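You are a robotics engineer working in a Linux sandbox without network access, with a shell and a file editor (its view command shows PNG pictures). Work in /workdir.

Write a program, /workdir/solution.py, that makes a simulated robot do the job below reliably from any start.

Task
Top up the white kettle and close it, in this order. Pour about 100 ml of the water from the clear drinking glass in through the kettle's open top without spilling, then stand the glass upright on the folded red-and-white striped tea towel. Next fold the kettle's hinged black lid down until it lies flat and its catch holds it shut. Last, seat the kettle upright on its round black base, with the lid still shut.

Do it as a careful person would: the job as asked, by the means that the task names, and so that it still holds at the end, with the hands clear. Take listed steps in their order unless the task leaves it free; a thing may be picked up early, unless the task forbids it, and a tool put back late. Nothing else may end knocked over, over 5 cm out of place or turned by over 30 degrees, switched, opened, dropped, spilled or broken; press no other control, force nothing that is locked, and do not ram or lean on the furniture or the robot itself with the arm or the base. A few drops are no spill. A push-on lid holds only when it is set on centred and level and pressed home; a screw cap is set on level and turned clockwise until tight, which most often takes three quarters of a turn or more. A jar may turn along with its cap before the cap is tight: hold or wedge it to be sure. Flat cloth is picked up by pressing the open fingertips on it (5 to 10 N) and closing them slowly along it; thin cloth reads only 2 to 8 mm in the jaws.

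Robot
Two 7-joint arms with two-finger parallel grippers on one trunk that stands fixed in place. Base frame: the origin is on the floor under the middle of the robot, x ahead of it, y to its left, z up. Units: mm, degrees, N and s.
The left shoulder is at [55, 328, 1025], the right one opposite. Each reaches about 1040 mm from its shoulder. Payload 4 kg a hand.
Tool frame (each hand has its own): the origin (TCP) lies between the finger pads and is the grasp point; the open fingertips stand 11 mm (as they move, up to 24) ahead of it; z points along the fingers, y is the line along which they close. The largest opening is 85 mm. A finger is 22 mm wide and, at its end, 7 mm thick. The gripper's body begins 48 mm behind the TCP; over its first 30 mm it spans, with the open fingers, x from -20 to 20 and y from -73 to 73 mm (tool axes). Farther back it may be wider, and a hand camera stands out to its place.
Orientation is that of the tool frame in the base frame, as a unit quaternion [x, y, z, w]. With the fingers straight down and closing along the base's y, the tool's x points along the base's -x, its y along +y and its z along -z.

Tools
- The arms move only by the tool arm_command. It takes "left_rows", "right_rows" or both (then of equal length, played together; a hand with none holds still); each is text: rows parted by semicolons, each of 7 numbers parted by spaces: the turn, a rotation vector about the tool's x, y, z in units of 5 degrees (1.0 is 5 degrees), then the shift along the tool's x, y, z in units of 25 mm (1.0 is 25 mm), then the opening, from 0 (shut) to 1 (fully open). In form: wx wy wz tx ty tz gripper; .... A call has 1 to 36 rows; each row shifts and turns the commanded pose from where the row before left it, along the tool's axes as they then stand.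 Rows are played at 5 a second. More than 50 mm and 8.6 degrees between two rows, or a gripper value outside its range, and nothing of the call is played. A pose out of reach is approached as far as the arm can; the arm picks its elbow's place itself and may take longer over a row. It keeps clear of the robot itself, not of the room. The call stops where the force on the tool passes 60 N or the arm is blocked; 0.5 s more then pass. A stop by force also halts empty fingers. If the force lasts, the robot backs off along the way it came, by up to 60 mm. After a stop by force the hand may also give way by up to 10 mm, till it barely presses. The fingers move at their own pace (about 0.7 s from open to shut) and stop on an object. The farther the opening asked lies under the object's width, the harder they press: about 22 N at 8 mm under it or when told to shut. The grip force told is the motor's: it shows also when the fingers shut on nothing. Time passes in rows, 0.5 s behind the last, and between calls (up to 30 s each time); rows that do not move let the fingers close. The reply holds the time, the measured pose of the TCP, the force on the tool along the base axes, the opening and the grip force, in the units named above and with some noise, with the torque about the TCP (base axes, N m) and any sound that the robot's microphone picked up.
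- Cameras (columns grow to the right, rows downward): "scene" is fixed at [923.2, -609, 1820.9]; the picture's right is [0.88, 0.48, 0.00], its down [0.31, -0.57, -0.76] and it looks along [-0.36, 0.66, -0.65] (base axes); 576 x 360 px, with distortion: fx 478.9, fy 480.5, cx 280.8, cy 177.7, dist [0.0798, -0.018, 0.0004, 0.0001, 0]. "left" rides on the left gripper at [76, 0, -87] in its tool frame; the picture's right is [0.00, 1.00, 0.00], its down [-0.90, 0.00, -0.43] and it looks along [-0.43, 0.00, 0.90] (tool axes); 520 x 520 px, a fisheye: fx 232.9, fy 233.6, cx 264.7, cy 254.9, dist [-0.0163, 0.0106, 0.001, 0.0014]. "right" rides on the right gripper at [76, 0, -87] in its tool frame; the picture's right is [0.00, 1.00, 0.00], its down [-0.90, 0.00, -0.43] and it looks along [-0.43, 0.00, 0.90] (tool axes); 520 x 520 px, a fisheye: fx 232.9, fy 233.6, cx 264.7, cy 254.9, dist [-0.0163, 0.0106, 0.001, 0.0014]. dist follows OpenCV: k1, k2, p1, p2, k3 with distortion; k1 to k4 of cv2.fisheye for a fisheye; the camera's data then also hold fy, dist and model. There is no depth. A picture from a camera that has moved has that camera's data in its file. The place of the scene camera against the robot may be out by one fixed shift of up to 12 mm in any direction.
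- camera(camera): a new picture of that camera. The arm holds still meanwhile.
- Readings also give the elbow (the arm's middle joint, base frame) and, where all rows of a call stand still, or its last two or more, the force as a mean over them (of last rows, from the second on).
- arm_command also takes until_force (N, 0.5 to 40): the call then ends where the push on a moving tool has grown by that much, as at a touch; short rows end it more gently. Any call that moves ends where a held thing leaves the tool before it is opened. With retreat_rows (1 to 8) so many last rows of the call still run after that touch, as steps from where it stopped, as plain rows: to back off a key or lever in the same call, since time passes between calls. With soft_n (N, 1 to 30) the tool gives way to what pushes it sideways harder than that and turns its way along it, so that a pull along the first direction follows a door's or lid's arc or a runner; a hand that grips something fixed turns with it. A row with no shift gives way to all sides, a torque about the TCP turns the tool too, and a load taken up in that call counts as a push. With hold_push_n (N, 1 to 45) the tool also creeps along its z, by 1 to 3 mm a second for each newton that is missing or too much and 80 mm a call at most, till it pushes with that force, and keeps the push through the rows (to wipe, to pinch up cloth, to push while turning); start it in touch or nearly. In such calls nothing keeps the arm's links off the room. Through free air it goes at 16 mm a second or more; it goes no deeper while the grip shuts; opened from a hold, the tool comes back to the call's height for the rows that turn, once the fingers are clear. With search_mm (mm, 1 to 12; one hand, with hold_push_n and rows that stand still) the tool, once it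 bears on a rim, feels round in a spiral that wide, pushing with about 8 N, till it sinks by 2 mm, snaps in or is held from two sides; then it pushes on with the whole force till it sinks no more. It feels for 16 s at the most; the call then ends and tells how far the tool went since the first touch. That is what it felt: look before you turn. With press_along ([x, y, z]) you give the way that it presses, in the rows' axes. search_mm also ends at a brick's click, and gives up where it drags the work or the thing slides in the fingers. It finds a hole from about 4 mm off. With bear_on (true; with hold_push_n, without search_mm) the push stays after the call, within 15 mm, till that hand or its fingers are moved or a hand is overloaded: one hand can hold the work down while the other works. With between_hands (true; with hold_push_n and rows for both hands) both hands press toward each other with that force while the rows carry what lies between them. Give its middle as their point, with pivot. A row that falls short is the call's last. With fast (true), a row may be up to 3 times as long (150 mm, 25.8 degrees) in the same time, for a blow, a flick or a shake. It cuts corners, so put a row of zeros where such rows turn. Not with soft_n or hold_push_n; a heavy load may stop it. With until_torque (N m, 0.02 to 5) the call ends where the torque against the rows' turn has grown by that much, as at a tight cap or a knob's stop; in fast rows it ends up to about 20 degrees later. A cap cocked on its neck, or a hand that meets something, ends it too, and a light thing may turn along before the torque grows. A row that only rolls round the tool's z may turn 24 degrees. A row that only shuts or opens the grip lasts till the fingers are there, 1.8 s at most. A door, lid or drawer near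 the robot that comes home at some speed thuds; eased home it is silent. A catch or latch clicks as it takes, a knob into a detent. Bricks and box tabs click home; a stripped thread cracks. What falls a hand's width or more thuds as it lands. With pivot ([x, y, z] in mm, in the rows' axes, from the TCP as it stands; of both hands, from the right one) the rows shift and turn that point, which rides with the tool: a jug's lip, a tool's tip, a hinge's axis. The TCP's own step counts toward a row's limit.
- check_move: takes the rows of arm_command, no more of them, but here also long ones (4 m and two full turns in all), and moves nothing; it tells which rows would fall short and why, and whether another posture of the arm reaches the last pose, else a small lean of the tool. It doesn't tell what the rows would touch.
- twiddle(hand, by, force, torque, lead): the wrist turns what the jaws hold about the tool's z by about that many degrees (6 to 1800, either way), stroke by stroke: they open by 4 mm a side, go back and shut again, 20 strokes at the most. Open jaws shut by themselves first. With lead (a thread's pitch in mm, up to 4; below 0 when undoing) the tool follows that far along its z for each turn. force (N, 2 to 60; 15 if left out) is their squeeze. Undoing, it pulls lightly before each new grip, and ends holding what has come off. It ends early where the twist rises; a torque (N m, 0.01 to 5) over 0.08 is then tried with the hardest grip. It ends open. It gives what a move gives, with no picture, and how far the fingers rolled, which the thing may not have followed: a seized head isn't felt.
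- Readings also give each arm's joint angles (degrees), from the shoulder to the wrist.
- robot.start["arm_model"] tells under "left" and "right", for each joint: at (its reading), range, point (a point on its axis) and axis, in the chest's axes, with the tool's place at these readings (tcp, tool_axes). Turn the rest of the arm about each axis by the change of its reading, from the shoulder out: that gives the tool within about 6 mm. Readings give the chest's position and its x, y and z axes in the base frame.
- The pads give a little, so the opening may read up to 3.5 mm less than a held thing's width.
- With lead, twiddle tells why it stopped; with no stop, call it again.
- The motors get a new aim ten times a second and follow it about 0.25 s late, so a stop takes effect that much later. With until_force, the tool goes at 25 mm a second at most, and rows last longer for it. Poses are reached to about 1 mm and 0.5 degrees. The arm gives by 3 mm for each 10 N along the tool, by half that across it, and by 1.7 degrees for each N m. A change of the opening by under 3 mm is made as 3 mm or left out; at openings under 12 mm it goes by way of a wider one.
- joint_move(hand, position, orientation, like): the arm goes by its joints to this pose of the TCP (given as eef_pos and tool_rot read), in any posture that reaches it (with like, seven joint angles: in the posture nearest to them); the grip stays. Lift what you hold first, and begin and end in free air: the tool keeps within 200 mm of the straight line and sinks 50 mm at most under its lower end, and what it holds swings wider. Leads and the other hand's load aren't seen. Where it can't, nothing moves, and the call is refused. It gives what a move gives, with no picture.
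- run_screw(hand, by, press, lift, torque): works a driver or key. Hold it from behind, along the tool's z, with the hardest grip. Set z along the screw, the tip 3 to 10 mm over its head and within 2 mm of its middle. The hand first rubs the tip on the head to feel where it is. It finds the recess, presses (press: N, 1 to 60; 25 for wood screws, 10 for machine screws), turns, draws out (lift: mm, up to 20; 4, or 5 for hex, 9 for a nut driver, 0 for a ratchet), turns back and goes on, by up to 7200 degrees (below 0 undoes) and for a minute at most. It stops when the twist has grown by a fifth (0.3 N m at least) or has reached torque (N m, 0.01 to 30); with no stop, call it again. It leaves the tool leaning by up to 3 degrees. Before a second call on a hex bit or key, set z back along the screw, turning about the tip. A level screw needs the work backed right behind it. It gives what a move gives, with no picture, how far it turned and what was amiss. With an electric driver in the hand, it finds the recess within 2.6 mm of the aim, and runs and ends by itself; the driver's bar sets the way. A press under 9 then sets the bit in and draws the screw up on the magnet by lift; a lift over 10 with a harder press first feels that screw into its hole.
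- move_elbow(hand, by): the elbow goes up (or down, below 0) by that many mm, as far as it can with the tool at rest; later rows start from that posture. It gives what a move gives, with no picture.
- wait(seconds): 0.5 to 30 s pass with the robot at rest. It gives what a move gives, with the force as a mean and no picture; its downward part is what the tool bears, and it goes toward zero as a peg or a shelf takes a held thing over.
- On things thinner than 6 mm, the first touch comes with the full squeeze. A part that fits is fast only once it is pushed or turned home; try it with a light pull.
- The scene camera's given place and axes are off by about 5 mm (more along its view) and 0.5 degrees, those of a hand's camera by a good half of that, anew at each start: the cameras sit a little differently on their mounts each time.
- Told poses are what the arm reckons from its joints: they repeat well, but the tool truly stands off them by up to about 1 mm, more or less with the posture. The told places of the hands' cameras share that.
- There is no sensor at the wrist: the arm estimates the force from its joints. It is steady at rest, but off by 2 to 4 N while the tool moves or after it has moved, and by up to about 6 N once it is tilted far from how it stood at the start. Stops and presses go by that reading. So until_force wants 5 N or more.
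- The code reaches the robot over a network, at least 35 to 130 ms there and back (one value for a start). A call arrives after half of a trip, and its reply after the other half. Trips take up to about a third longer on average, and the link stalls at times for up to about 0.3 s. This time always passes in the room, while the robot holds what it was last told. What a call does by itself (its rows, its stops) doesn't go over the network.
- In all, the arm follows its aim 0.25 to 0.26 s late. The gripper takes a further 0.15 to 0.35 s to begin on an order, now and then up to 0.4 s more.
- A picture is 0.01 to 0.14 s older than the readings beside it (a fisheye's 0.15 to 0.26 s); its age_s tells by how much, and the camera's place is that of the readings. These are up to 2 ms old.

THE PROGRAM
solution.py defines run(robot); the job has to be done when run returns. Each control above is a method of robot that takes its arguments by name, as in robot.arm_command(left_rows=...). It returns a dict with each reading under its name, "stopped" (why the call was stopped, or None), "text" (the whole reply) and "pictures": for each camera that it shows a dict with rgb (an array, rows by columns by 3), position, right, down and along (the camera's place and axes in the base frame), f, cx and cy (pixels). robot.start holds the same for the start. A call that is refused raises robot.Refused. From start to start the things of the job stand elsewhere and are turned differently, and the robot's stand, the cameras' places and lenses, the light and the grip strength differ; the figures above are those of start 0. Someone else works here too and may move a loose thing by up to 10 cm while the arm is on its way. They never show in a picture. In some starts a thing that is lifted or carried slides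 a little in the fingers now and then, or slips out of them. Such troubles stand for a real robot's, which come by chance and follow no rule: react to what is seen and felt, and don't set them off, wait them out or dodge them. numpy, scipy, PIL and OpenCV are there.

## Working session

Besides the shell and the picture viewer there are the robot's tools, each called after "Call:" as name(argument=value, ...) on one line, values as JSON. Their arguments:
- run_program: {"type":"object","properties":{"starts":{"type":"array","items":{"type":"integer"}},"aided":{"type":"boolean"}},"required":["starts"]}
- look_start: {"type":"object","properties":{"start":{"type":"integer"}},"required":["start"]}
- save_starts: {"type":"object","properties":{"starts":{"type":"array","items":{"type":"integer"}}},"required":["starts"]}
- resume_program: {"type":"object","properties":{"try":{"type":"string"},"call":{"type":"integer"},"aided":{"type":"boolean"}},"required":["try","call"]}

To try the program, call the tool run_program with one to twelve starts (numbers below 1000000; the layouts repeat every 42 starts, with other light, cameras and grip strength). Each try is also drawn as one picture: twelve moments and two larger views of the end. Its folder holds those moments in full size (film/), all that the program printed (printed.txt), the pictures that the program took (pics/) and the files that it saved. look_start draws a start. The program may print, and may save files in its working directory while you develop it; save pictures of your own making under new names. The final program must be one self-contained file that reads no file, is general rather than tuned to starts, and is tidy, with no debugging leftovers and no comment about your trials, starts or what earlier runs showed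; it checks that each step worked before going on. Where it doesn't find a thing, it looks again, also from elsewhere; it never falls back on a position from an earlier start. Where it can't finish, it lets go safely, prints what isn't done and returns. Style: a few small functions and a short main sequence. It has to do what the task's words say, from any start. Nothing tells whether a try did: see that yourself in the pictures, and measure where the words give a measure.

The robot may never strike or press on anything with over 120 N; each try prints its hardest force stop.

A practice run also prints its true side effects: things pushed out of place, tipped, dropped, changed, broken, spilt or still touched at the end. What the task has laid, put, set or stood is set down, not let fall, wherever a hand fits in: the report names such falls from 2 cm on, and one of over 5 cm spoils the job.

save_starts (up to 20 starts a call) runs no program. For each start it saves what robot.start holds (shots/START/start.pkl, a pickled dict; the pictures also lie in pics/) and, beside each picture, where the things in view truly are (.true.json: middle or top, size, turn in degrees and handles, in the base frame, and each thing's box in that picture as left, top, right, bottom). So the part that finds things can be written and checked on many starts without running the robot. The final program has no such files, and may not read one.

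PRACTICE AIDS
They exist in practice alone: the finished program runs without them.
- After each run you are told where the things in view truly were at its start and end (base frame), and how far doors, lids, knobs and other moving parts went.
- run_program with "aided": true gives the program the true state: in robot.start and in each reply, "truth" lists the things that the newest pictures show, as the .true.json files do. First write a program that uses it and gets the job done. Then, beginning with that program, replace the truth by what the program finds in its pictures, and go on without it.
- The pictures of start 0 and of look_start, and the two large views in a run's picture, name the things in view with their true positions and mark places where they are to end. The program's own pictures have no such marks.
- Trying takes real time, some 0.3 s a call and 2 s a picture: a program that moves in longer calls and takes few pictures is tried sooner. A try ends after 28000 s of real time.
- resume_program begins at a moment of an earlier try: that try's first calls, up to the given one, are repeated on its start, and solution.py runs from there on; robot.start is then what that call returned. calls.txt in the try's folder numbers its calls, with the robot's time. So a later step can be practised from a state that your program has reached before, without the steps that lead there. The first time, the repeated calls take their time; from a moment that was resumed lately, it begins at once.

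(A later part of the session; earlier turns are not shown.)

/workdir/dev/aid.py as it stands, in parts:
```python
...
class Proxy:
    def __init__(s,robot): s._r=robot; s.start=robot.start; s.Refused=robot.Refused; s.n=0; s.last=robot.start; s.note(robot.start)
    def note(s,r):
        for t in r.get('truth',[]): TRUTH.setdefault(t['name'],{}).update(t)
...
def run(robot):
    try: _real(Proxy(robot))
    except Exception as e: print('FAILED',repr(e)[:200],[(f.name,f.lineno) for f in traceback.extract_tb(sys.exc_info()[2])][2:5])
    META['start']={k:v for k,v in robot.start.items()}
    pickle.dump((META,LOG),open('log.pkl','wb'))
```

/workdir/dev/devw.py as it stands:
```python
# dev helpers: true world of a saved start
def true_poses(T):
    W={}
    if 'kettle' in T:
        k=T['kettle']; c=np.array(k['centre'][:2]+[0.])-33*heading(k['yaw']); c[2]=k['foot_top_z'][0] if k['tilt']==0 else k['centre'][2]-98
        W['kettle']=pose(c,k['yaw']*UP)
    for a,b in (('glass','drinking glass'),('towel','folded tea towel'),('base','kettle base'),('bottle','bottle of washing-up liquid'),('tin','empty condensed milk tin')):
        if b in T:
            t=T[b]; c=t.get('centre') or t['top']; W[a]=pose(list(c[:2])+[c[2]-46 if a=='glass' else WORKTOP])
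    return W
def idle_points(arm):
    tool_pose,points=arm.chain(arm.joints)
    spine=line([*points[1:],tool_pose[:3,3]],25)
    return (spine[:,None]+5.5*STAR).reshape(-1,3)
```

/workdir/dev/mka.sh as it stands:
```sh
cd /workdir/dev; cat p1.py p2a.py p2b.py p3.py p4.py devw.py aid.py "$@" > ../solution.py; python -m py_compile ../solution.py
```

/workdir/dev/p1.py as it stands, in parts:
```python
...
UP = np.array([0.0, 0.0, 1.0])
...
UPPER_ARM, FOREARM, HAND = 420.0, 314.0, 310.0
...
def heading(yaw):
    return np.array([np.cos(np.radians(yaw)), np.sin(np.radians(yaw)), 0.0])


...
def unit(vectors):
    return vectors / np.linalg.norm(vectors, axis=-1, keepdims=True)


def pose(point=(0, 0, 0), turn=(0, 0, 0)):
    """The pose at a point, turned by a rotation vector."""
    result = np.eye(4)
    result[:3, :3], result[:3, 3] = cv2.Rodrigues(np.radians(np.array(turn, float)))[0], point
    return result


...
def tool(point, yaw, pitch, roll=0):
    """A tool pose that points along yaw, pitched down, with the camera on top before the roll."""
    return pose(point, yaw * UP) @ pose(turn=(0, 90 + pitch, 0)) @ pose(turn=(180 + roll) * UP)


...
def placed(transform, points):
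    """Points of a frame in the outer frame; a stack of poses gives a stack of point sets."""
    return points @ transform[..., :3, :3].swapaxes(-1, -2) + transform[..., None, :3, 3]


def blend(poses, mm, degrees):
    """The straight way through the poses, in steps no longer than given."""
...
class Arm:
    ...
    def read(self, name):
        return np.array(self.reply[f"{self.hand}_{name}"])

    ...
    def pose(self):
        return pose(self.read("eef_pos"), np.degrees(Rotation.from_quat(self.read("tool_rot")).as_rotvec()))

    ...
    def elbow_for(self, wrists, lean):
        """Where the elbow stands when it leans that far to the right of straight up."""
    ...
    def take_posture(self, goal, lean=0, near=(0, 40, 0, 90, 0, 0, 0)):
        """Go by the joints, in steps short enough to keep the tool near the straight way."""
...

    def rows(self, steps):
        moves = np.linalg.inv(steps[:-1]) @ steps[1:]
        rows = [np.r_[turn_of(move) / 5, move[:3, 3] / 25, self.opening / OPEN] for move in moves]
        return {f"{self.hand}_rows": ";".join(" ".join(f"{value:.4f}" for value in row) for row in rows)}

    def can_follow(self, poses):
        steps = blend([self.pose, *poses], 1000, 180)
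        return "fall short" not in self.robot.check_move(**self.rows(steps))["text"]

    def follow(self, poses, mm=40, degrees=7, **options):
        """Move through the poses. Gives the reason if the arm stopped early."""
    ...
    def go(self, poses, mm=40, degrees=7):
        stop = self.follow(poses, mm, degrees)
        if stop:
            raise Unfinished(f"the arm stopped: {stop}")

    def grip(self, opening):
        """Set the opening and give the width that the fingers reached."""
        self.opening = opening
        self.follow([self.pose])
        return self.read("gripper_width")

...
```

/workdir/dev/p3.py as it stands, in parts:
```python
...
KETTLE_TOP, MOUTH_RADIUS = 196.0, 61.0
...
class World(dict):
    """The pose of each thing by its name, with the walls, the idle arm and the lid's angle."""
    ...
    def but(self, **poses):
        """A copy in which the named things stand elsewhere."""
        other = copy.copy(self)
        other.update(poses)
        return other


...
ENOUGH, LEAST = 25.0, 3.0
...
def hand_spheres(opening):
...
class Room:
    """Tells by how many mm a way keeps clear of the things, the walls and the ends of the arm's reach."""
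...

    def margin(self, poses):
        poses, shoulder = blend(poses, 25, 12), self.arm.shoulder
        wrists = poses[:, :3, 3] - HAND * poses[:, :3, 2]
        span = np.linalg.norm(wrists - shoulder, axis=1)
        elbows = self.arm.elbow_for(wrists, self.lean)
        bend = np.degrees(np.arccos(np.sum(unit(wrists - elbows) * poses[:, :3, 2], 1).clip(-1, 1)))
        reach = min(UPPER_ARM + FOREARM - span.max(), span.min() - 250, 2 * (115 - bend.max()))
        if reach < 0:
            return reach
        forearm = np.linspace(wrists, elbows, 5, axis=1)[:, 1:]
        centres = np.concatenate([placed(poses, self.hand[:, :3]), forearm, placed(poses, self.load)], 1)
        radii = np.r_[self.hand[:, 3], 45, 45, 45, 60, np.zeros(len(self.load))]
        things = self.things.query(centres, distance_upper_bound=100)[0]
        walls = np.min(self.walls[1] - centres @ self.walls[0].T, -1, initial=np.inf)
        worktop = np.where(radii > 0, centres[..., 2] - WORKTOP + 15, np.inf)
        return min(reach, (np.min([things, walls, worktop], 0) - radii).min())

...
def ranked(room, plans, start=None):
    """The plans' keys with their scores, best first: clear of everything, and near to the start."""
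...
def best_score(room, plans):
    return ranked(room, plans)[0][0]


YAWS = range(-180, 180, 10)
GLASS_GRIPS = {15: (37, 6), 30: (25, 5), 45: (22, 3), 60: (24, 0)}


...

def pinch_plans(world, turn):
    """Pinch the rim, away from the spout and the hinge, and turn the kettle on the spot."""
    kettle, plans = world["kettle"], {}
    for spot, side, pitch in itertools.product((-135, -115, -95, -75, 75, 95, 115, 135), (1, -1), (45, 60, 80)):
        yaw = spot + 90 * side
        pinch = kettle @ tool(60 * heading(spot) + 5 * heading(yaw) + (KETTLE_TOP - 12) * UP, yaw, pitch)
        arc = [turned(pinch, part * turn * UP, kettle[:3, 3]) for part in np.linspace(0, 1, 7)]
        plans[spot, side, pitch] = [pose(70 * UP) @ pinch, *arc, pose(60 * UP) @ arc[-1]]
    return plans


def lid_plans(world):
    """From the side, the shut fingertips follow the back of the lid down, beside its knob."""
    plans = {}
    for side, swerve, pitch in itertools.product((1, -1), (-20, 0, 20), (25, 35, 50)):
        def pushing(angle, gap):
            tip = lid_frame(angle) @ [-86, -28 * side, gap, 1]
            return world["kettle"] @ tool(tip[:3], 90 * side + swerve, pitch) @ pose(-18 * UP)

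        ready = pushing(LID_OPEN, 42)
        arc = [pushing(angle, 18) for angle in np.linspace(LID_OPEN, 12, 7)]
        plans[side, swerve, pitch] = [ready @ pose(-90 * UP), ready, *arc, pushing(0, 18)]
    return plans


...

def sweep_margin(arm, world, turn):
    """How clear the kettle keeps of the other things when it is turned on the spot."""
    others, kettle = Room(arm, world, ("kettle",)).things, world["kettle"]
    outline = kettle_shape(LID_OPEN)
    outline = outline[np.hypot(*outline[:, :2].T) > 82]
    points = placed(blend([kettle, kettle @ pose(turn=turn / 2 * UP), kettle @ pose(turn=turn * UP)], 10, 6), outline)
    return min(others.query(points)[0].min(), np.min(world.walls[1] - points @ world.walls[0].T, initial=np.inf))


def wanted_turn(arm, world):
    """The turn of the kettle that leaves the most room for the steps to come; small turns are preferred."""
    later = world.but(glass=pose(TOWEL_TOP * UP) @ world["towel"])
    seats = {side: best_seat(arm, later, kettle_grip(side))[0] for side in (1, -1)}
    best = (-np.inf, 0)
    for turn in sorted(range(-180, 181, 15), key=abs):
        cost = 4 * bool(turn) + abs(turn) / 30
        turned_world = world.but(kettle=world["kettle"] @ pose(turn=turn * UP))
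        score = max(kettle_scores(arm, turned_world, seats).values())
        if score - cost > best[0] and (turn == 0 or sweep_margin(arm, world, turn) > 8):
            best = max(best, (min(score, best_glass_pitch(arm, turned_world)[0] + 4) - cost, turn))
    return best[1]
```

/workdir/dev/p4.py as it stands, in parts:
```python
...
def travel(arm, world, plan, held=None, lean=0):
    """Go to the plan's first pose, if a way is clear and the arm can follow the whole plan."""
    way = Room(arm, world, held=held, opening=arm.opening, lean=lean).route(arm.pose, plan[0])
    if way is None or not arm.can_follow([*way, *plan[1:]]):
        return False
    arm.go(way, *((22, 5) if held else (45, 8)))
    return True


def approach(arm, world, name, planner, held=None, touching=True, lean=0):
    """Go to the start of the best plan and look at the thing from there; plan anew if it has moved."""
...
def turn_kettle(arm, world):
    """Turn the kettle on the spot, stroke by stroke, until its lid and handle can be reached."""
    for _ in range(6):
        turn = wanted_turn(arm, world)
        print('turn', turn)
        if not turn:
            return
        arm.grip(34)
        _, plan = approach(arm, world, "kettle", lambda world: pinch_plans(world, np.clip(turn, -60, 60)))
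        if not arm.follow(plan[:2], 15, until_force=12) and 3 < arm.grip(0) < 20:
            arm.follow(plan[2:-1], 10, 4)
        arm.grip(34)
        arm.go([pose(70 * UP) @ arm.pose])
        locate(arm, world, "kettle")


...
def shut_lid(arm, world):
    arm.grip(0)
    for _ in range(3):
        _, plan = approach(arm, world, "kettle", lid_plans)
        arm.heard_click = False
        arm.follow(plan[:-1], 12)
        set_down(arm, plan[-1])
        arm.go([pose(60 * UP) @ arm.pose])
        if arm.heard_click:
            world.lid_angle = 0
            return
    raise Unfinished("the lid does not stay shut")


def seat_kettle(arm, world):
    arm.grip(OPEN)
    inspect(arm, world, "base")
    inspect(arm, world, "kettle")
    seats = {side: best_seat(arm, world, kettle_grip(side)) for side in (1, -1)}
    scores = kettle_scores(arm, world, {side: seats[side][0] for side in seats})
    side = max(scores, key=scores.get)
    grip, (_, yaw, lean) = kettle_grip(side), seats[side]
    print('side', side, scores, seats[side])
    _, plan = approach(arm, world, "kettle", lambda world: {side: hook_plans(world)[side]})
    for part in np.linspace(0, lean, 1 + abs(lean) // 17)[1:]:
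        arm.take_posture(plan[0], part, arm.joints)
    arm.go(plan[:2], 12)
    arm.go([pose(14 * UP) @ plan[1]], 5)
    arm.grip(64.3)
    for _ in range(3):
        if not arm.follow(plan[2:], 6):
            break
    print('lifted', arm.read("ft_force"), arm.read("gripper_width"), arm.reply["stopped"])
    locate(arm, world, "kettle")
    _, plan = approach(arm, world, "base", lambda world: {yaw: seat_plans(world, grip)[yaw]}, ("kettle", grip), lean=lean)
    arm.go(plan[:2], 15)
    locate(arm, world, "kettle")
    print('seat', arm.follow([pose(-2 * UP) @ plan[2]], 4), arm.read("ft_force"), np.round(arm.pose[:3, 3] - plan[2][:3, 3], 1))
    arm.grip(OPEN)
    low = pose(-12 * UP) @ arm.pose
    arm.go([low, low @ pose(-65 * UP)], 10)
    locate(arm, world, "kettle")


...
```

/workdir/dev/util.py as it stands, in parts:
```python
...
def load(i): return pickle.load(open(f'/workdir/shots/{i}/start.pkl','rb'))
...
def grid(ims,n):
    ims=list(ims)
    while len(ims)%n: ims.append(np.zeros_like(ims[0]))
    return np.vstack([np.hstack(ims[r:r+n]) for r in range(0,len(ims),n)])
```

View /workdir/runs/018_start10/film.png

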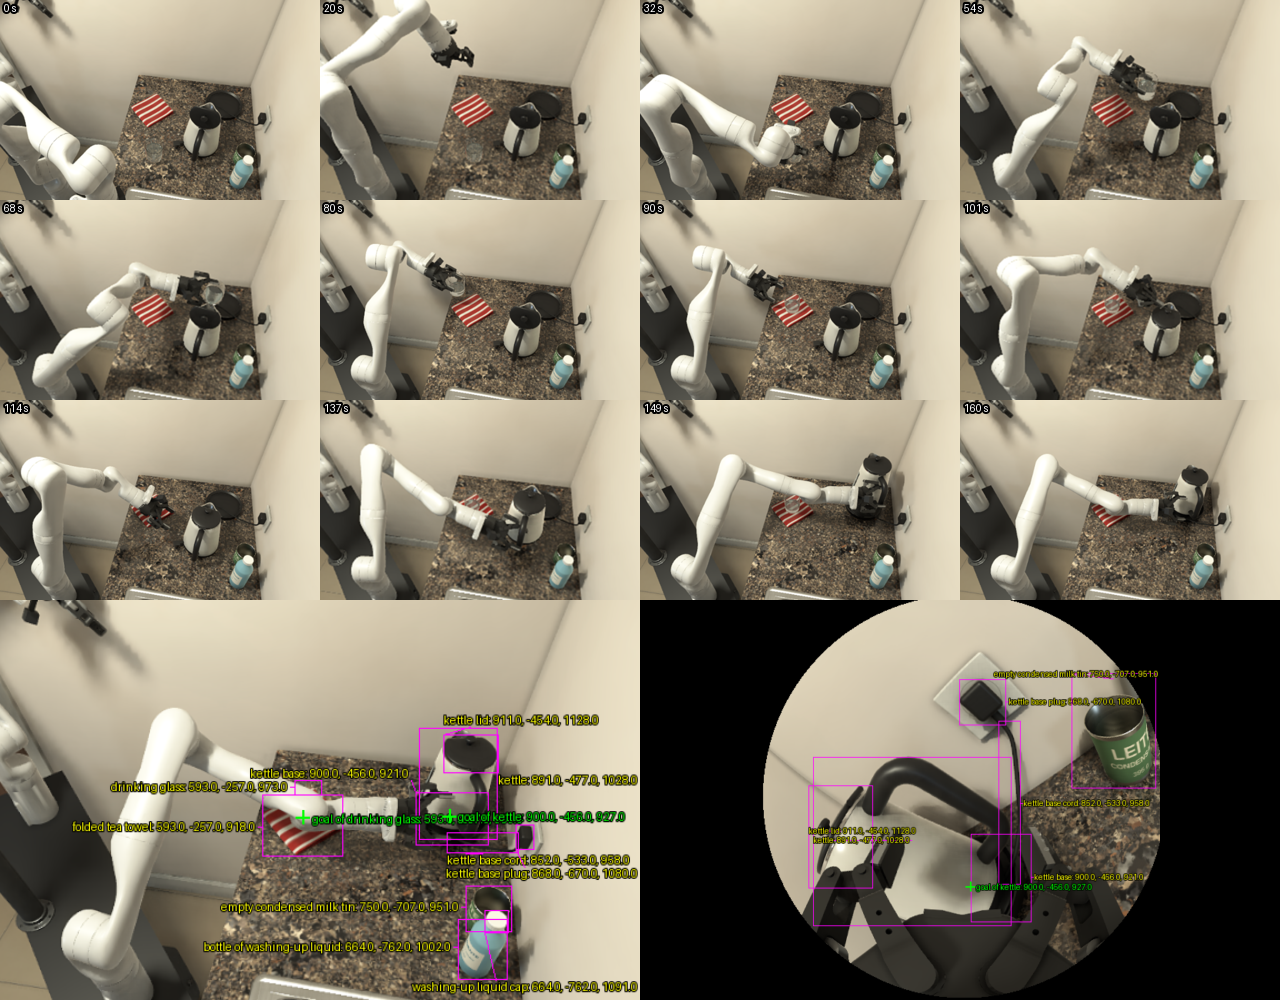

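```bash
cd /workdir; python - <<'EOF'
import pickle,numpy as np
np.set_printoptions(precision=0,suppress=True,linewidth=200)
for s in (0,10):
    M,L=pickle.load(open(f'runs/018_start{s}/log.pkl','rb')); h=M['hand']
    for l in L:
        if l['cam']!='scene': print(l['n'],l['where'][0],np.array(l['last'][h+'_joint angles']),np.array(l['last'][h+'_elbow']),np.array(l['last'][h+'_eef_pos']))
print(M['start']['arm_model']['left']['range'])
EOF
tail -5 runs/018_start0/calls.txt | cut -c1-300
```

```text
8 survey [20.  8.  5. 60. -1. 75.  0.] [ 120.  314. 1441.] [ 578.  175. 1310.]
11 survey [22.  9. -3. 59. -0. 75. 42.] [ 125.  309. 1440.] [ 554.  100. 1310.]
14 survey [ 17.   9.  11.  60.  -2.  74. -40.] [ 125.  316. 1440.] [ 601.  253. 1309.]
20 turn_kettle [  2.  38.  -4.  48. -17.  53.  28.] [ 316.  325. 1358.] [ 822.  191. 1164.]
28 turn_kettle [ 43.  42.  47.  47.   2.  67. -48.] [ 273.  139. 1334.] [ 762.  195. 1163.]
34 turn_kettle [ 43.  43.  47.  46.   2.  69. -49.] [ 276.  137. 1330.] [ 758.  200. 1164.]
42 turn_kettle [ 39.  52.  50.  25.   1.  90. -61.] [ 325.  125. 1280.] [ 746.  192. 1164.]
48 take_glass [ 68.  47.  41.  42.  -2.  83. -62.] [ 183.   45. 1309.] [ 560. -112. 1079.]
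53 take_glass [ 100.   72.   67.   76.   19.   49. -100.] [  -1.  -67. 1151.] [ 535. -121.  975.]
59 take_glass [ 92.  69.  68.  75.  20.  43. -96.] [  54.  -65. 1169.] [ 609.  -93. 1004.]
63 pour [ 83.  46.  72.  82.  28.  32. -78.] [ 107.   27. 1313.] [ 693.   64. 1192.]
69 pour [  70.   53.   76.   86.   -5.   -4. -113.] [ 188.   14. 1272.] [ 801.   92. 1186.]
72 pour [ 64.  49.  63.  70.  26.  28. -74.] [ 206.   45. 1297.] [ 797.  102. 1181.]
77 stand_glass [  98.   22.   50.  135.   91.   54. -150.] [  44.  171. 1414.] [ 481.  194. 1073.]
84 stand_glass [  70.   30.   16.  138.   98.   65. -168.] [ 137.  132. 1388.] [ 485.  196. 1002.]
90 shut_lid [  8.   8.  -1.  94.  18.  14. -20.] [ 116.  328. 1442.] [ 699.  255. 1247.]
99 seat_kettle [-24.  37. -29.  85.  13.   8.   7.] [ 286.  436. 1364.] [ 811.  340. 1045.]
7 survey [-13.   2.  -5.  60.   0.  91.   0.] [  76. -339. 1445.] [ 489. -392. 1310.]
10 survey [-17.   3.   2.  60.  -1.  91. -39.] [  82. -342. 1445.] [ 478. -472. 1310.]
13 survey [ -7.   4. -10.  59.   1.  91.  39.] [  85. -338. 1445.] [ 501. -312. 1310.]
19 take_glass [-36.   8.  18.  99. -34.  77. 102.] [ 107. -370. 1441.] [ 407. -512. 1080.]
24 take_glass [-69.  41.  10. 115. -62.  92. 162.] [ 155. -590. 1342.] [ 386. -529.  975.]
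30 take_glass [-61.  35.   6. 120. -71.  86. 157.] [ 174. -544. 1369.] [ 449. -478. 1004.]
34 pour [ -10.   37.  -54.   86.  -79. -102.   68.] [ 307. -379. 1362.] [ 654. -410. 1190.]
40 pour [-29.  41. -59.  96. -56. -85.  -1.] [ 291. -469. 1348.] [ 718. -500. 1187.]
43 pour [-18.  40. -50.  81. -74. -90.  72.] [ 312. -420. 1349.] [ 709. -505. 1180.]
48 stand_glass [  40.   43.  -18.   85. -107. -105.   46.] [ 283. -153. 1334.] [ 550. -183. 1072.]
55 stand_glass [  40.   49.  -16.   88. -107. -101.   38.] [ 306. -131. 1302.] [ 552. -187. 1002.]
61 shut_lid [   7.    2.   -9.  101. -112.  -69.   85.] [  74. -334. 1445.] [ 520. -482. 1245.]
70 seat_kettle [  14.   49.  -10.   57. -114.  -68.   86.] [ 369. -258. 1302.] [ 807. -330. 1041.]
75 seat_kettle [  11.   18.   -7.  114. -104.  -53.   60.] [ 186. -312. 1426.] [ 569. -421. 1039.]
80 seat_kettle [ 10.  30.   6. 133. -66. -69. -35.] [ 267. -298. 1390.] [ 528. -557. 1035.]
91 seat_kettle [  51.   49.   94.  123.   -2.  -14. -101.] [ 272.  -86. 1295.] [ 560. -612. 1136.]
96 seat_kettle [  35.   47.   69.   99.   10.  -19. -102.] [ 318. -158. 1309.] [ 784. -521. 1136.]
100 seat_kettle [  25.   52.   64.   86.   19.  -17. -113.] [ 367. -196. 1280.] [ 845. -556. 1124.]
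106 seat_kettle [  35.   61.   73.  102.    8.  -29. -112.] [ 369. -122. 1221.] [ 790. -522. 1052.]
[[-175.0, 175.0], [-126.0, 126.0], [-175.0, 175.0], [2.0, 145.0], [-175.0, 175.0], [-117.0, 117.0], [-175.0, 175.0]]
98 154.9 s wait
99 155.0 s camera
100 155.1 s camera
101 155.3 s check_move
102 156.2 s arm_command
```

```bash
cd /workdir/dev; python - <<'EOF'
import pickle,cv2,numpy as np
from util import grid
ims=[]
for s in (0,10):
    M,L=pickle.load(open(f'/workdir/runs/018_start{s}/log.pkl','rb'))
    H=[l for l in L if l['cam']!='scene']
    b=[l for l in H if l.get('name')=='base'][0]
    im=b['pic']['rgb'][100:360,130:390]; ims.append(im)
    if s==10:
        ims.append(H[-1]['pic']['rgb'][150:410,130:390]); ims.append(L[-1]['pic']['rgb'][100:360,300:560])
        print([ (t['name'],t.get('centre'),t.get('tilt')) for t in L[-1]['truth']])
ims=[cv2.resize((255*(im/255.)**0.55).astype(np.uint8),None,fx=2.4,fy=2.4,interpolation=cv2.INTER_CUBIC)[:,:,::-1] for im in ims]
cv2.imwrite('v.png',grid(ims,2))
EOF
```

```text
[('drinking glass', [593.0, -257.0, 973.0], 0), ('kettle', [891.0, -477.0, 1028.0], 3), ('folded tea towel', [593.0, -257.0, 918.0], 0), ('kettle lid', [911.0, -454.0, 1128.0], None), ('kettle base', None, None), ('kettle base cord', [852.0, -533.0, 958.0], None), ('kettle switch', [792.0, -448.0, 957.0], None), ('kettle base plug', [868.0, -670.0, 1080.0], 90), ('kettle base', [900.0, -456.0, 921.0], 0), ('empty condensed milk tin', [750.0, -707.0, 951.0], 0), ('washing-up liquid cap', [664.0, -762.0, 1091.0], 0), ('bottle of washing-up liquid', [664.0, -762.0, 1002.0], 0), ('top kitchen unit drawer', [653.0, -372.0, 787.0], None)]
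```

View /workdir/dev/v.png

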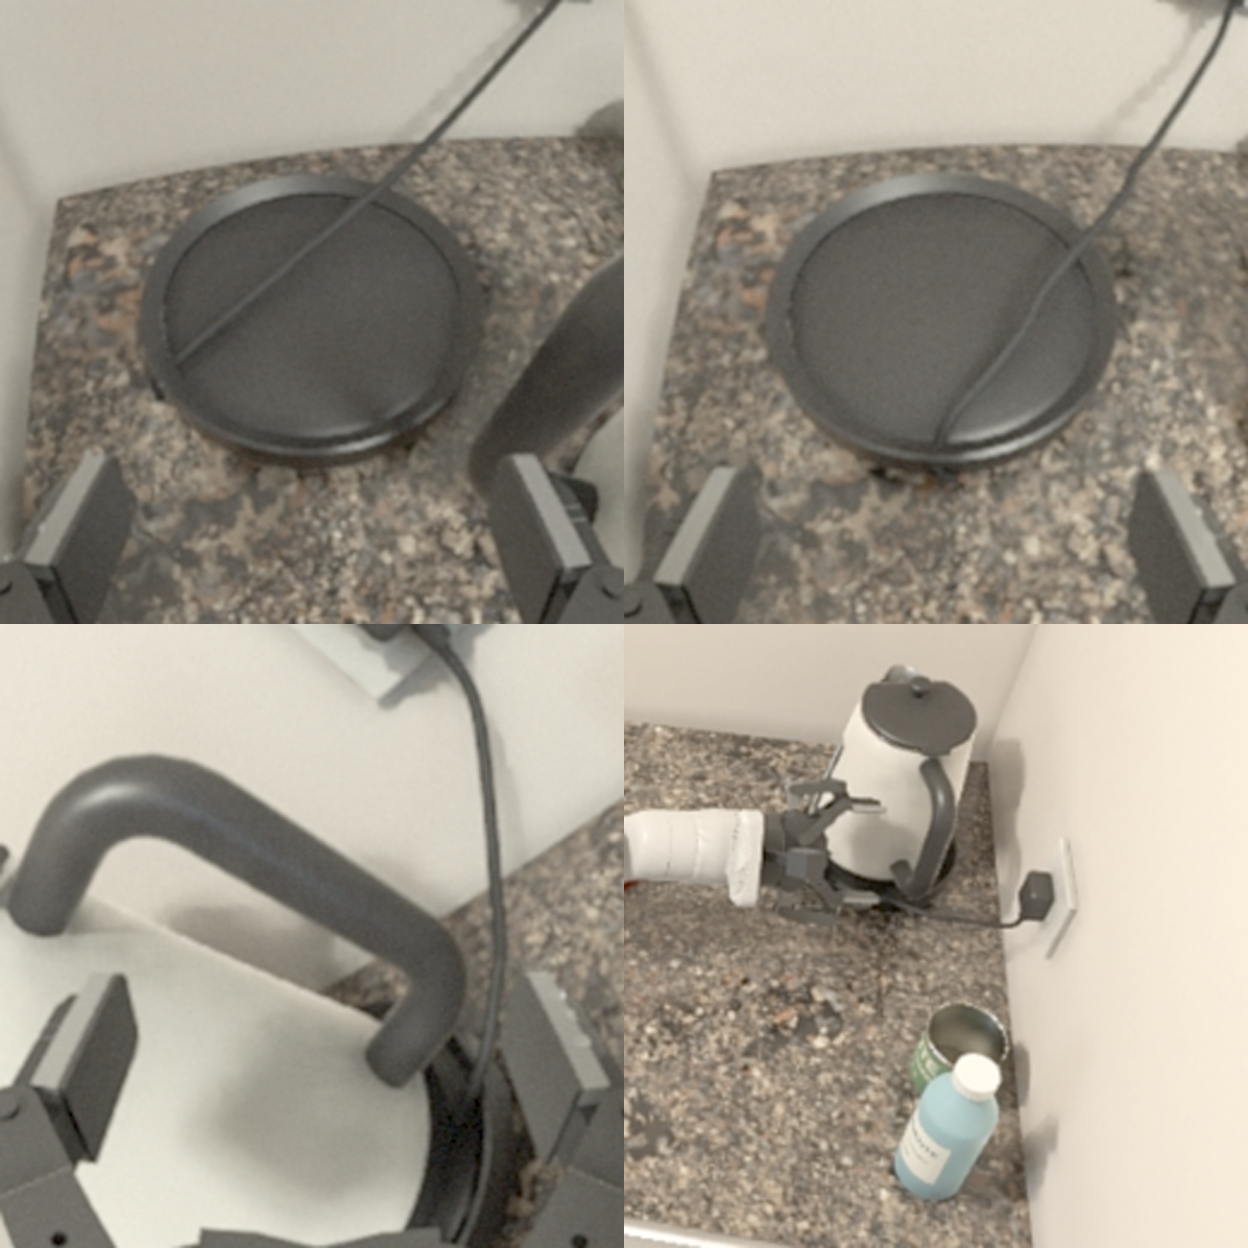

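```bash
cd /workdir/dev; python - <<'EOF'
s=open('p1.py').read()
s=s.replace('''    def rows(self, steps):''','''    def place_elbow(self, lean):
        """Bring the elbow to that lean with the tool at rest; left to itself it wanders."""
        here = self.pose
        top, wanted = (self.elbow_for(here[:3, 3] - HAND * here[:3, 2], angle) for angle in (0, lean))
        if lean and (self.read("elbow") - top)[:2] @ unit((wanted - top)[:2]) < 30:
            self.take_posture(here, 15 * np.sign(lean), self.joints)
        if np.linalg.norm(wanted - self.read("elbow")) > 50:
            self.reply = self.robot.move_elbow(hand=self.hand, by=wanted[2] - self.read("elbow")[2] + 30 * (not lean))

    def rows(self, steps):''')
open('p1.py','w').write(s)
s=open('p3.py').read()
a=s.index('def pinch_plans'); b=s.index('def lid_plans')
s=s[:a]+'''def pinch_plans(world, turn):
    """Pinch the handle's bend, or the rim where the hand clears the lid, and turn the kettle on the spot."""
    kettle, hand, shape = world["kettle"], hand_spheres(PINCH_OPENING), world.shape("kettle")
    lid = cKDTree(shape[shape[:, 2] > KETTLE_TOP + 15])
    pinches = [tool((120, 0, 165), 180, pitch) for pitch in (20, 40)]
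    for spot, side, pitch in itertools.product((-135, -115, -95, -75, 75, 95, 115, 135), (90, -90), (45, 60, 80)):
        pinches.append(tool(60 * heading(spot) + 5 * heading(spot + side) + (KETTLE_TOP - 12) * UP, spot + side, pitch))
    plans = {}
    for key, pinch in enumerate(pinches):
        way = blend([pose(60 * UP) @ pinch, pinch], 20, 90)
        if np.min(lid.query(placed(way, hand[:, :3]))[0] - hand[:, 3]) > 8:
            arc = [kettle @ pose(turn=part * turn * UP) @ pinch for part in np.linspace(0, 1, 7)]
            plans[key] = [kettle @ way[0], *arc, pose(60 * UP) @ arc[-1]]
    return plans


'''+s[b:]
s=s.replace("YAWS = range(-180, 180, 10)\n","YAWS = range(-180, 180, 10)\nPINCH_OPENING = 38.0\n")
a=s.index('def sweep_margin'); b=s.index('def wanted_turn')
s=s[:a]+'''def stroke_of(turn):
    """The size of the equal strokes in which a turn is made."""
    return turn / np.ceil(abs(turn) / 50)


def can_turn(arm, world, turn):
    """Whether the kettle can be pinched for each stroke of a turn and keeps clear of the other things."""
    room, outline = Room(arm, world, ("kettle",), opening=PINCH_OPENING), world.shape("kettle")
    outline = outline[np.hypot(*outline[:, :2].T) > 82]
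    stages = [world["kettle"] @ pose(turn=angle * UP) for angle in np.arange(0, 1.01 * turn, stroke_of(turn))]
    points = placed(blend(stages, 10, 6), outline)
    if min(room.things.query(points)[0].min(), room.wall_distance(points).min()) < 8:
        return False
    return all(best_score(room, pinch_plans(world.but(kettle=stage), stroke_of(turn))) > 2 * LEAST for stage in stages[:-1])


'''+s[b:]
s=s.replace("sweep_margin(arm, world, turn) > 8","can_turn(arm, world, turn)")
s=s.replace("""        walls = np.min(self.walls[1] - centres @ self.walls[0].T, -1, initial=np.inf)
""","").replace("np.min([things, walls, worktop], 0)","np.min([things, self.wall_distance(centres), worktop], 0)")
s=s.replace("""    def margin(self, poses):""","""    def wall_distance(self, points):
        return np.min(self.walls[1] - points @ self.walls[0].T, -1, initial=np.inf)

    def margin(self, poses):""")
open('p3.py','w').write(s)
s=open('p4.py').read()
s=s.replace("""    if way is None or not arm.can_follow([*way, *plan[1:]]):
        return False
    arm.go(way, *((22, 5) if held else (45, 8)))
""","""    if way is None or not arm.can_follow([*way, *plan[1:]]):
        print('   no way' if way is None else '   cannot', end='')
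        return False
    for stage in blend([arm.pose, *way], 230, 50)[1:]:
        arm.go([stage], *((22, 5) if held else (45, 8)))
        arm.place_elbow(lean)
""")
s=s.replace("arm.grip(34)","arm.grip(PINCH_OPENING)").replace("np.clip(turn, -60, 60)","stroke_of(turn)").replace("3 < arm.grip(0) < 20","3 < arm.grip(0) < 28").replace("arm.go([pose(70 * UP) @ arm.pose])","arm.go([pose(60 * UP) @ arm.pose])")
s=s.replace("""    for part in np.linspace(0, lean, 1 + abs(lean) // 17)[1:]:
        arm.take_posture(plan[0], part, arm.joints)
""","""    arm.place_elbow(lean)
""")
s=s.replace("""    print('seat', arm.follow([pose(-2 * UP) @ plan[2]], 4), arm.read("ft_force"), np.round(arm.pose[:3, 3] - plan[2][:3, 3], 1))
""","""    print('seat', (arm.follow([pose(-2 * UP) @ plan[2]], 4) or '')[:60], arm.read("ft_force"), np.round(arm.pose[:3, 3] - plan[2][:3, 3], 1))
""")
open('p4.py','w').write(s)
s=open('aid.py').read()
s=s.replace("""                s.last=r
""","""                s.last=r; TRACE.append((s.n,name,{a:b for a,b in r.items() if a not in('pictures','truth')}))
""").replace("LOG=[];","LOG=[]; TRACE=[];").replace("    META['start']=","    META['trace']=TRACE; META['start']=")
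s=s.replace("""    except Exception as e: print('FAILED'""","""    except Exception as e: print('FAILED'""").replace("    META['trace']","""    if 'kettle base' in TRUTH:
        W=true_poses(TRUTH); print('END off base',(W['kettle']-W['base'])[:2,3],'z',TRUTH['kettle']['centre'][2]-1025,'tilt',TRUTH['kettle']['tilt'])
    META['trace']""")
open('aid.py','w').write(s)
EOF
sh mka.sh
cat > t10.py <<'EOF'
import sys,pickle
for f in('p1','p2a','p2b','p3','devw'): exec(open(f+'.py').read())
np.set_printoptions(precision=0,suppress=True,linewidth=200)
class R: pass
def from_log(d):
    M,L=pickle.load(open(f'/workdir/runs/{d}/log.pkl','rb')); r=R(); r.start=M['start']
    w=World(M['walls'],M['idle']); w.update(M['world']); return Arm(r,M['hand']),w,M,L
if __name__=='__main__':
  import time
  for d in sys.argv[1:]:
    arm,w,M,L=from_log(d); t=time.time(); turn=wanted_turn(arm,w); print(d,turn,'%.1f s'%(time.time()-t))
    if turn: print(ranked(Room(arm,w,('kettle',),opening=38),pinch_plans(w,stroke_of(turn)))[:4],list(pinch_plans(w,10)))
EOF
python t10.py 018_start0 018_start2 018_start19
```

```text
018_start0 75 6.0 s
[(np.float64(25.0), 2), (np.float64(25.0), 8), (np.float64(25.0), 29), (np.float64(25.0), 35)] [0, 1, 2, 3, 4, 6, 7, 8, 9, 13, 14, 15, 20, 29, 35, 36, 40, 41, 42, 45, 46, 47, 48, 49]
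018_start2 75 8.1 s
[(np.float64(25.0), 6), (np.float64(25.0), 7), (np.float64(25.0), 13), (np.float64(25.0), 48)] [0, 1, 2, 3, 4, 6, 7, 8, 9, 13, 14, 15, 20, 29, 35, 36, 40, 41, 42, 45, 46, 47, 48, 49]
018_start19 30 3.9 s
[(np.float64(25.0), 0), (np.float64(20.297177223562016), 1), (np.float64(-141.84324804052665), 6), (np.float64(-203.8394858152634), 13)] [0, 1, 2, 3, 4, 6, 7, 8, 9, 13, 14, 15, 20, 29, 35, 36, 40, 41, 42, 45, 46, 47, 48, 49]
```

Call:
run_program(starts=[0,2,19], aided=true)

```text
start 0: the program ran to its end; ended at 186 s after 132 calls; force stops 0; side effects: cream glass broken; spilled 60 ml or g; cream glass was dropped, not set down; something was spilt; picture: runs/019_start0/film.png
truly, at the start (base frame, mm): drinking glass middle [615.0, -91.0, 956.0], turned 109.0 degrees; kettle middle [823.0, 133.0, 1008.0], turned -12.0 degrees; folded tea towel middle [562.0, 224.0, 918.0], turned 54.0 degrees; kettle lid middle [844.0, 129.0, 1166.0], turned to 81.8 degrees (shut 0.0, open 82.0); kettle base top [959.0, 317.0, 927.0], turned -64.0 degrees
truly, at the end (base frame, mm): drinking glass middle [-2638.0, -8971.0, -60039.0], turned 35.0 degrees; kettle middle [826.0, 99.0, 1008.0], turned -60.0 degrees; folded tea towel middle [562.0, 224.0, 918.0], turned 53.0 degrees; kettle lid middle [837.0, 80.0, 1166.0], turned to 81.9 degrees (shut 0.0, open 82.0); kettle base top [959.0, 317.0, 927.0], turned -64.0 degrees; kettle switch middle [755.0, 30.0, 932.0], turned to 0.0 degrees (shut 0.0, open 14.0); top kitchen unit drawer middle [725.0, 199.0, 787.0], slid to 0.0 (shut 0.0, open 475.0)
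truly, parts that move: kettle lid turns from 0 (shut) to 82 (open) degrees: 81.8 at the start, 81.8 to 81.9 on the way, 81.9 at the end; kettle switch turns from 0 (shut) to 14 (open) degrees: 0 at the start, 0 to 0 on the way, 0 at the end; top kitchen unit drawer slides from 0 (shut) to 475 (open) mm: 0 at the start, 0 to 0 on the way, 0 at the end; second kitchen unit drawer slides from 0 (shut) to 475 (open) mm: 0 at the start, 0 to 0 on the way, 0 at the end
walls [ 0.5 89.5] [1105.6  487.6]
turn 75
kettle 35 margin 61 choice 0
  moved kettle [-2.1  7.2  0. ] 0
turn -90
kettle 35 margin 62 choice 0
  moved kettle [2.  7.2 0. ] 0
turn -45
kettle 41 margin 37 choice 0
  moved kettle [4.4 7.7 0. ] 0
turn 0
glass (-40, 35) margin 104 choice 0
glass -40 margin 58 choice 0
kettle (-20, -1) margin 13 choice 0
towel 20 margin 34 choice 0
  down 23.5 force -16.0
  down 22.9 force -13.8
  down 23.0 force -12.4
  down 22.6 force -14.0
  down 22.8 force -14.0
  moved glass [-55.1 -19.4 -23.1] 
FAILED Unfinished('the arm stopped: stopped in row 2 (left hand): the held thing left the tool; the commanded pose is now the measured one') [('shut_lid', 744), ('approach', 663), ('<genexpr>', 663)]
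END off base [-149.5 -189.4] z -17.0 tilt 0

start 2: the program ran to its end; ended at 212 s after 156 calls; force stops 0; side effects: kettle is still touched; picture: runs/019_start2/film.png
truly, at the start (base frame, mm): drinking glass middle [715.0, 531.0, 956.0], turned -93.0 degrees; kettle middle [395.0, 530.0, 1008.0], turned -100.0 degrees; folded tea towel middle [156.0, 651.0, 918.0], turned -43.0 degrees; kettle lid middle [392.0, 509.0, 1166.0], turned to 81.8 degrees (shut 0.0, open 82.0); kettle base top [343.0, 811.0, 927.0], turned -138.0 degrees; kettle switch middle [296.0, 524.0, 932.0], turned to 0.0 degrees (shut 0.0, open 14.0); top kitchen unit drawer middle [408.0, 618.0, 787.0], slid to 0.0 (shut 0.0, open 475.0)
truly, at the end (base frame, mm): drinking glass middle [156.0, 650.0, 973.0], turned 6.0 degrees; kettle middle [353.0, 734.0, 1098.0], turned -16.0 degrees; folded tea towel middle [156.0, 651.0, 918.0], turned -43.0 degrees; kettle lid middle [323.0, 747.0, 1198.0], turned to -0.0 degrees (shut 0.0, open 82.0); kettle switch middle [351.0, 631.0, 1026.0], turned to 0.0 degrees (shut 0.0, open 14.0); kettle base cord middle [570.0, 837.0, 958.0]; kettle base middle [343.0, 811.0, 921.0], turned -48.0 degrees; kettle base plug middle [705.0, 833.0, 1080.0], turned -45.0 degrees; top kitchen unit drawer middle [408.0, 618.0, 787.0], slid to 0.0 (shut 0.0, open 475.0); empty condensed milk tin middle [742.0, 714.0, 951.0], turned -135.0 degrees; washing-up liquid cap middle [797.0, 629.0, 1091.0], turned -45.0 degrees; bottle of washing-up liquid middle [797.0, 629.0, 1002.0], turned -45.0 degrees
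truly, parts that move: kettle lid turns from 0 (shut) to 82 (open) degrees: 81.8 at the start, -0 to 81.9 on the way, -0 at the end; kettle switch turns from 0 (shut) to 14 (open) degrees: 0 at the start, 0 to 0 on the way, 0 at the end; top kitchen unit drawer slides from 0 (shut) to 475 (open) mm: 0 at the start, 0 to 0 on the way, 0 at the end; second kitchen unit drawer slides from 0 (shut) to 475 (open) mm: 0 at the start, 0 to 0 on the way, 0 at the end; tap spout turns from 0 (shut) to 60 (open) degrees: 0 at the start, 0 to 0 on the way, 0 at the end; tap lever turns from 0 (shut) to 40 (open) degrees: -0 at the start, -0 to -0 on the way, -0 at the end
walls [ 46. 135.] [1106.5  431.5]
turn 75
kettle 13 margin 54 choice 0
  moved kettle [-3.7  3.4  0. ] 0
turn 45
kettle 13 margin 35 choice 0
turn 0
   no way   no way   no way   no way   no way   no way   no way   no way   no way   no wayglass (30, 35) margin 26 choice 10
glass 40 margin 46 choice 0
   no waykettle (70, -1) margin 13 choice 1
towel 130 margin 14 choice 0
  down 11.1 force 3.4
  down 10.8 force 3.8
  down 10.7 force 4.2
  down 10.7 force 3.6
  down 10.8 force 3.3
kettle (1, 0, 25) margin 34 choice 0
  [120] heard: click
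  down 0.1 force 1.9
base (80, 60) margin 71 choice 0
kettle (80, 35) margin 71 choice 0
side 1 {1: np.float64(23.565283282323264), -1: np.float64(-68.63929742013619)} (np.float64(23.565283282323264), -20, 0)
kettle 1 margin 60 choice 0
lifted [ -1.3   3.3 -17.6] 66.4 None
  moved kettle [  5.   4. 106.] 5
FAILED Unfinished('the arm stopped: stopped in row 9 (left hand): the held thing left the tool; the commanded pose is now the measured one') [('seat_kettle', 774), ('approach', 663), ('<genexpr>', 663)]
END off base [  56. -243.] z 89.0 tilt 5

start 19: the program ran to its end; ended at 188 s after 133 calls; force stops 0; side effects: spilled 79 ml or g; something was spilt; picture: runs/019_start19/film.png
truly, at the start (base frame, mm): drinking glass middle [583.0, -50.0, 956.0], turned -73.0 degrees; kettle middle [862.0, 134.0, 1008.0], turned 179.0 degrees; folded tea towel middle [613.0, 432.0, 918.0], turned -84.0 degrees; kettle lid middle [840.0, 134.0, 1166.0], turned to 81.8 degrees (shut 0.0, open 82.0); kettle base top [866.0, 367.0, 927.0], turned 97.0 degrees
truly, at the end (base frame, mm): drinking glass middle [615.0, 432.0, 973.0], turned -64.0 degrees; kettle middle [877.0, 88.0, 1008.0], turned -142.0 degrees; folded tea towel middle [613.0, 432.0, 918.0], turned -84.0 degrees; kettle lid middle [900.0, 105.0, 1109.0], turned to -0.0 degrees (shut 0.0, open 82.0); kettle base top [866.0, 367.0, 927.0], turned 97.0 degrees; kettle base plug middle [1088.0, 190.0, 1080.0], turned -90.0 degrees; washing-up liquid cap middle [1008.0, -19.0, 1091.0], turned -90.0 degrees; kettle base cord middle [958.0, 207.0, 968.0]; bottle of washing-up liquid middle [1008.0, -19.0, 1002.0], turned -90.0 degrees; empty condensed milk tin middle [1030.0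, 80.0, 951.0], turned -180.0 degrees; kettle base middle [866.0, 367.0, 921.0], turned -173.0 degrees; top kitchen unit drawer middle [725.0, 249.0, 787.0], slid to 0.0 (shut 0.0, open 475.0)
truly, parts that move: kettle lid turns from 0 (shut) to 82 (open) degrees: 81.8 at the start, -0 to 81.9 on the way, -0 at the end; kettle switch turns from 0 (shut) to 14 (open) degrees: 0 at the start, 0 to 0 on the way, 0 at the end; top kitchen unit drawer slides from 0 (shut) to 475 (open) mm: 0 at the start, 0 to 0 on the way, 0 at the end; second kitchen unit drawer slides from 0 (shut) to 475 (open) mm: 0 at the start, 0 to 0 on the way, 0 at the end
walls [ 1.  91.5] [1110.6  513.3]
turn 30
kettle 0 margin 76 choice 0
turn 0
glass (30, 35) margin 50 choice 0
glass 30 margin 51 choice 0
kettle (-20, -1) margin 4 choice 0
  [67] heard: click
towel 40 margin 57 choice 0
  down -0.2 force 4.0
kettle (1, 20, 25) margin 87 choice 0
  down -2.3 force 4.3
kettle (1, 20, 25) margin 87 choice 0
  down -2.4 force 4.6
kettle (1, 20, 25) margin 87 choice 0
  down -2.4 force 5.0
FAILED Unfinished('the lid does not stay shut') [('shut_lid', 752)]
END off base [  37.  -258.7] z -17.0 tilt 0
```

```bash
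cd /workdir/dev; cat > tr.py <<'EOF'
import sys,pickle,numpy as np
np.set_printoptions(precision=0,suppress=True,linewidth=200)
M,L=pickle.load(open(f'/workdir/runs/{sys.argv[1]}/log.pkl','rb')); h=M['hand']; a,b=int(sys.argv[2]),int(sys.argv[3])
for n,name,r in M['trace']:
    if a<=n<=b: print(n,name[:7],'%.0fs'%r['time'],np.array(r[h+'_eef_pos']),'F',np.array(r[h+'_ft_force']),'w%.1f'%r[h+'_gripper_width'],'el',np.array(r[h+'_elbow']),(r['stopped'] or '')[26:70],np.array(r[h+'_joint angles']) if len(sys.argv)>4 else '')
EOF
python tr.py 019_start0 100 130; python tr.py 019_start2 88 110; python - <<'EOF'
import pickle,cv2,numpy as np
from util import grid
ims=[]
for s,sel in ((0,lambda l:'stand_glass' in l['where']),(2,lambda l:'stand_glass' in l['where']),(19,lambda l:'pour' in l['where'])):
    M,L=pickle.load(open(f'/workdir/runs/019_start{s}/log.pkl','rb'))
    for l in L:
        if sel(l): ims.append(cv2.resize(l['pic']['rgb'][:,:,::-1],(400,400 if l['cam']!='scene' else 250),interpolation=cv2.INTER_AREA)); ims[-1]=np.pad(ims[-1],((0,400-len(ims[-1])),(0,0),(0,0)))
cv2.imwrite('v.png',grid(ims,4))
EOF
```

```text
102 arm_com 149s [ 812.  227. 1182.] F [ 0.  1. -4.] w77.2 el [ 243.  218. 1387.]  
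103 arm_com 151s [ 812.  224. 1186.] F [ 2. -0. -3.] w77.2 el [ 242.  203. 1382.]  
104 wait 153s [ 812.  224. 1187.] F [ 2. -0. -2.] w77.2 el [ 242.  203. 1382.]  
105 wait 155s [ 812.  224. 1187.] F [ 2. -0. -2.] w77.2 el [ 242.  203. 1382.]  
107 arm_com 158s [ 807.  214. 1182.] F [ 0.  2. -1.] w77.2 el [ 248.  368. 1399.]  
108 wait 160s [ 807.  214. 1182.] F [0. 2. 0.] w77.2 el [ 248.  368. 1399.]  
110 arm_com 162s [ 704.  251. 1190.] F [ 2. -1. -3.] w77.2 el [ 155.  367. 1433.]  
112 arm_com 163s [ 704.  251. 1190.] F [ 2. -2. -2.] w77.2 el [ 155.  367. 1433.]  
113 arm_com 165s [ 592.  223. 1131.] F [ 0. -0. -2.] w77.2 el [  97.  301. 1443.]  
114 arm_com 167s [ 481.  194. 1072.] F [ 2. -2. -2.] w77.2 el [ 104.  213. 1427.]  
115 arm_com 168s [ 481.  194. 1072.] F [ 1. -1. -2.] w77.2 el [ 104.  214. 1427.]  
116 wait 169s [ 481.  194. 1072.] F [ 1. -1. -2.] w77.2 el [ 104.  214. 1427.]  
119 arm_com 171s [ 559.  224. 1009.] F [ 3. -2. 14.] w77.2 el [ 181.  145. 1382.]  
120 arm_com 173s [ 561.  224. 1006.] F [ 0. -2. -2.] w77.2 el [ 186.  138. 1378.] d): the force on the tool changed by as much 
121 arm_com 174s [ 561.  225. 1005.] F [ 0. -1.  0.] w77.2 el [ 186.  139. 1378.] d): the force on the tool changed by as much 
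122 arm_com 176s [ 561.  224. 1005.] F [ 1. -1.  2.] w77.2 el [ 185.  141. 1379.] d): the force on the tool changed by as much 
123 arm_com 177s [ 562.  225. 1005.] F [ 1. -1.  0.] w77.2 el [ 185.  144. 1381.] d): the force on the tool changed by as much 
124 arm_com 178s [ 560.  224. 1005.] F [ 1. -1.  0.] w77.2 el [ 184.  143. 1380.] d): the force on the tool changed by as much 
125 arm_com 179s [ 560.  224. 1005.] F [ 3. -0.  3.] w85.2 el [ 183.  146. 1383.]  
126 arm_com 181s [ 486.  196. 1001.] F [ 2.  0. -0.] w85.2 el [ 141.  131. 1386.]  
127 wait 183s [ 486.  197. 1001.] F [ 2.  0. -1.] w85.2 el [ 141.  131. 1386.]  
130 arm_com 185s [ 486.  197. 1001.] F [ 2.  0. -0.] w72.8 el [ 141.  131. 1387.]  
88 arm_com 137s [ 342.  576. 1181.] F [ 0.  2. -5.] w75.2 el [ -20.  321. 1438.]  
89 wait 138s [ 342.  576. 1181.] F [ 0.  2. -5.] w75.2 el [ -21.  321. 1438.]  
91 arm_com 140s [ 305.  472. 1190.] F [-0.  2. -6.] w74.4 el [ -19.  335. 1438.]  
93 arm_com 141s [ 305.  472. 1190.] F [-0.  2. -6.] w74.4 el [ -19.  335. 1438.]  
94 arm_com 143s [ 257.  528. 1132.] F [-2.  2. -7.] w75.2 el [ 124.  345. 1440.]  
95 arm_com 144s [ 212.  586. 1073.] F [-1.  3. -4.] w75.7 el [ 223.  391. 1408.]  
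96 arm_com 145s [ 212.  585. 1071.] F [-1.  2. -4.] w75.7 el [ 225.  391. 1407.]  
97 wait 147s [ 212.  585. 1071.] F [-1.  2. -3.] w75.7 el [ 226.  391. 1407.]  
100 arm_com 149s [ 160.  646. 1002.] F [-1.  2. -3.] w75.7 el [ 256.  437. 1382.]  
101 arm_com 151s [160. 646. 993.] F [-1.  2.  1.] w75.7 el [ 266.  440. 1375.] d): the force on the tool changed by as much 
102 arm_com 152s [161. 645. 993.] F [-1.  2.  1.] w75.7 el [ 269.  440. 1373.] d): the force on the tool changed by as much 
103 arm_com 153s [160. 646. 993.] F [-0.  3.  1.] w75.7 el [ 269.  440. 1373.] d): the force on the tool changed by as much 
104 arm_com 154s [160. 646. 993.] F [-1.  2.  1.] w75.7 el [ 268.  440. 1374.] d): the force on the tool changed by as much 
105 arm_com 156s [160. 646. 993.] F [-1.  3.  0.] w75.7 el [ 267.  439. 1374.] d): the force on the tool changed by as much 
106 arm_com 157s [160. 646. 993.] F [-1.  2.  1.] w85.1 el [ 268.  439. 1374.]  
107 arm_com 159s [ 207.  589. 1002.] F [-1.  2. -4.] w85.1 el [ 284.  404. 1373.]  
108 wait 160s [ 207.  589. 1002.] F [-2.  2. -4.] w85.1 el [ 284.  404. 1373.]  
```

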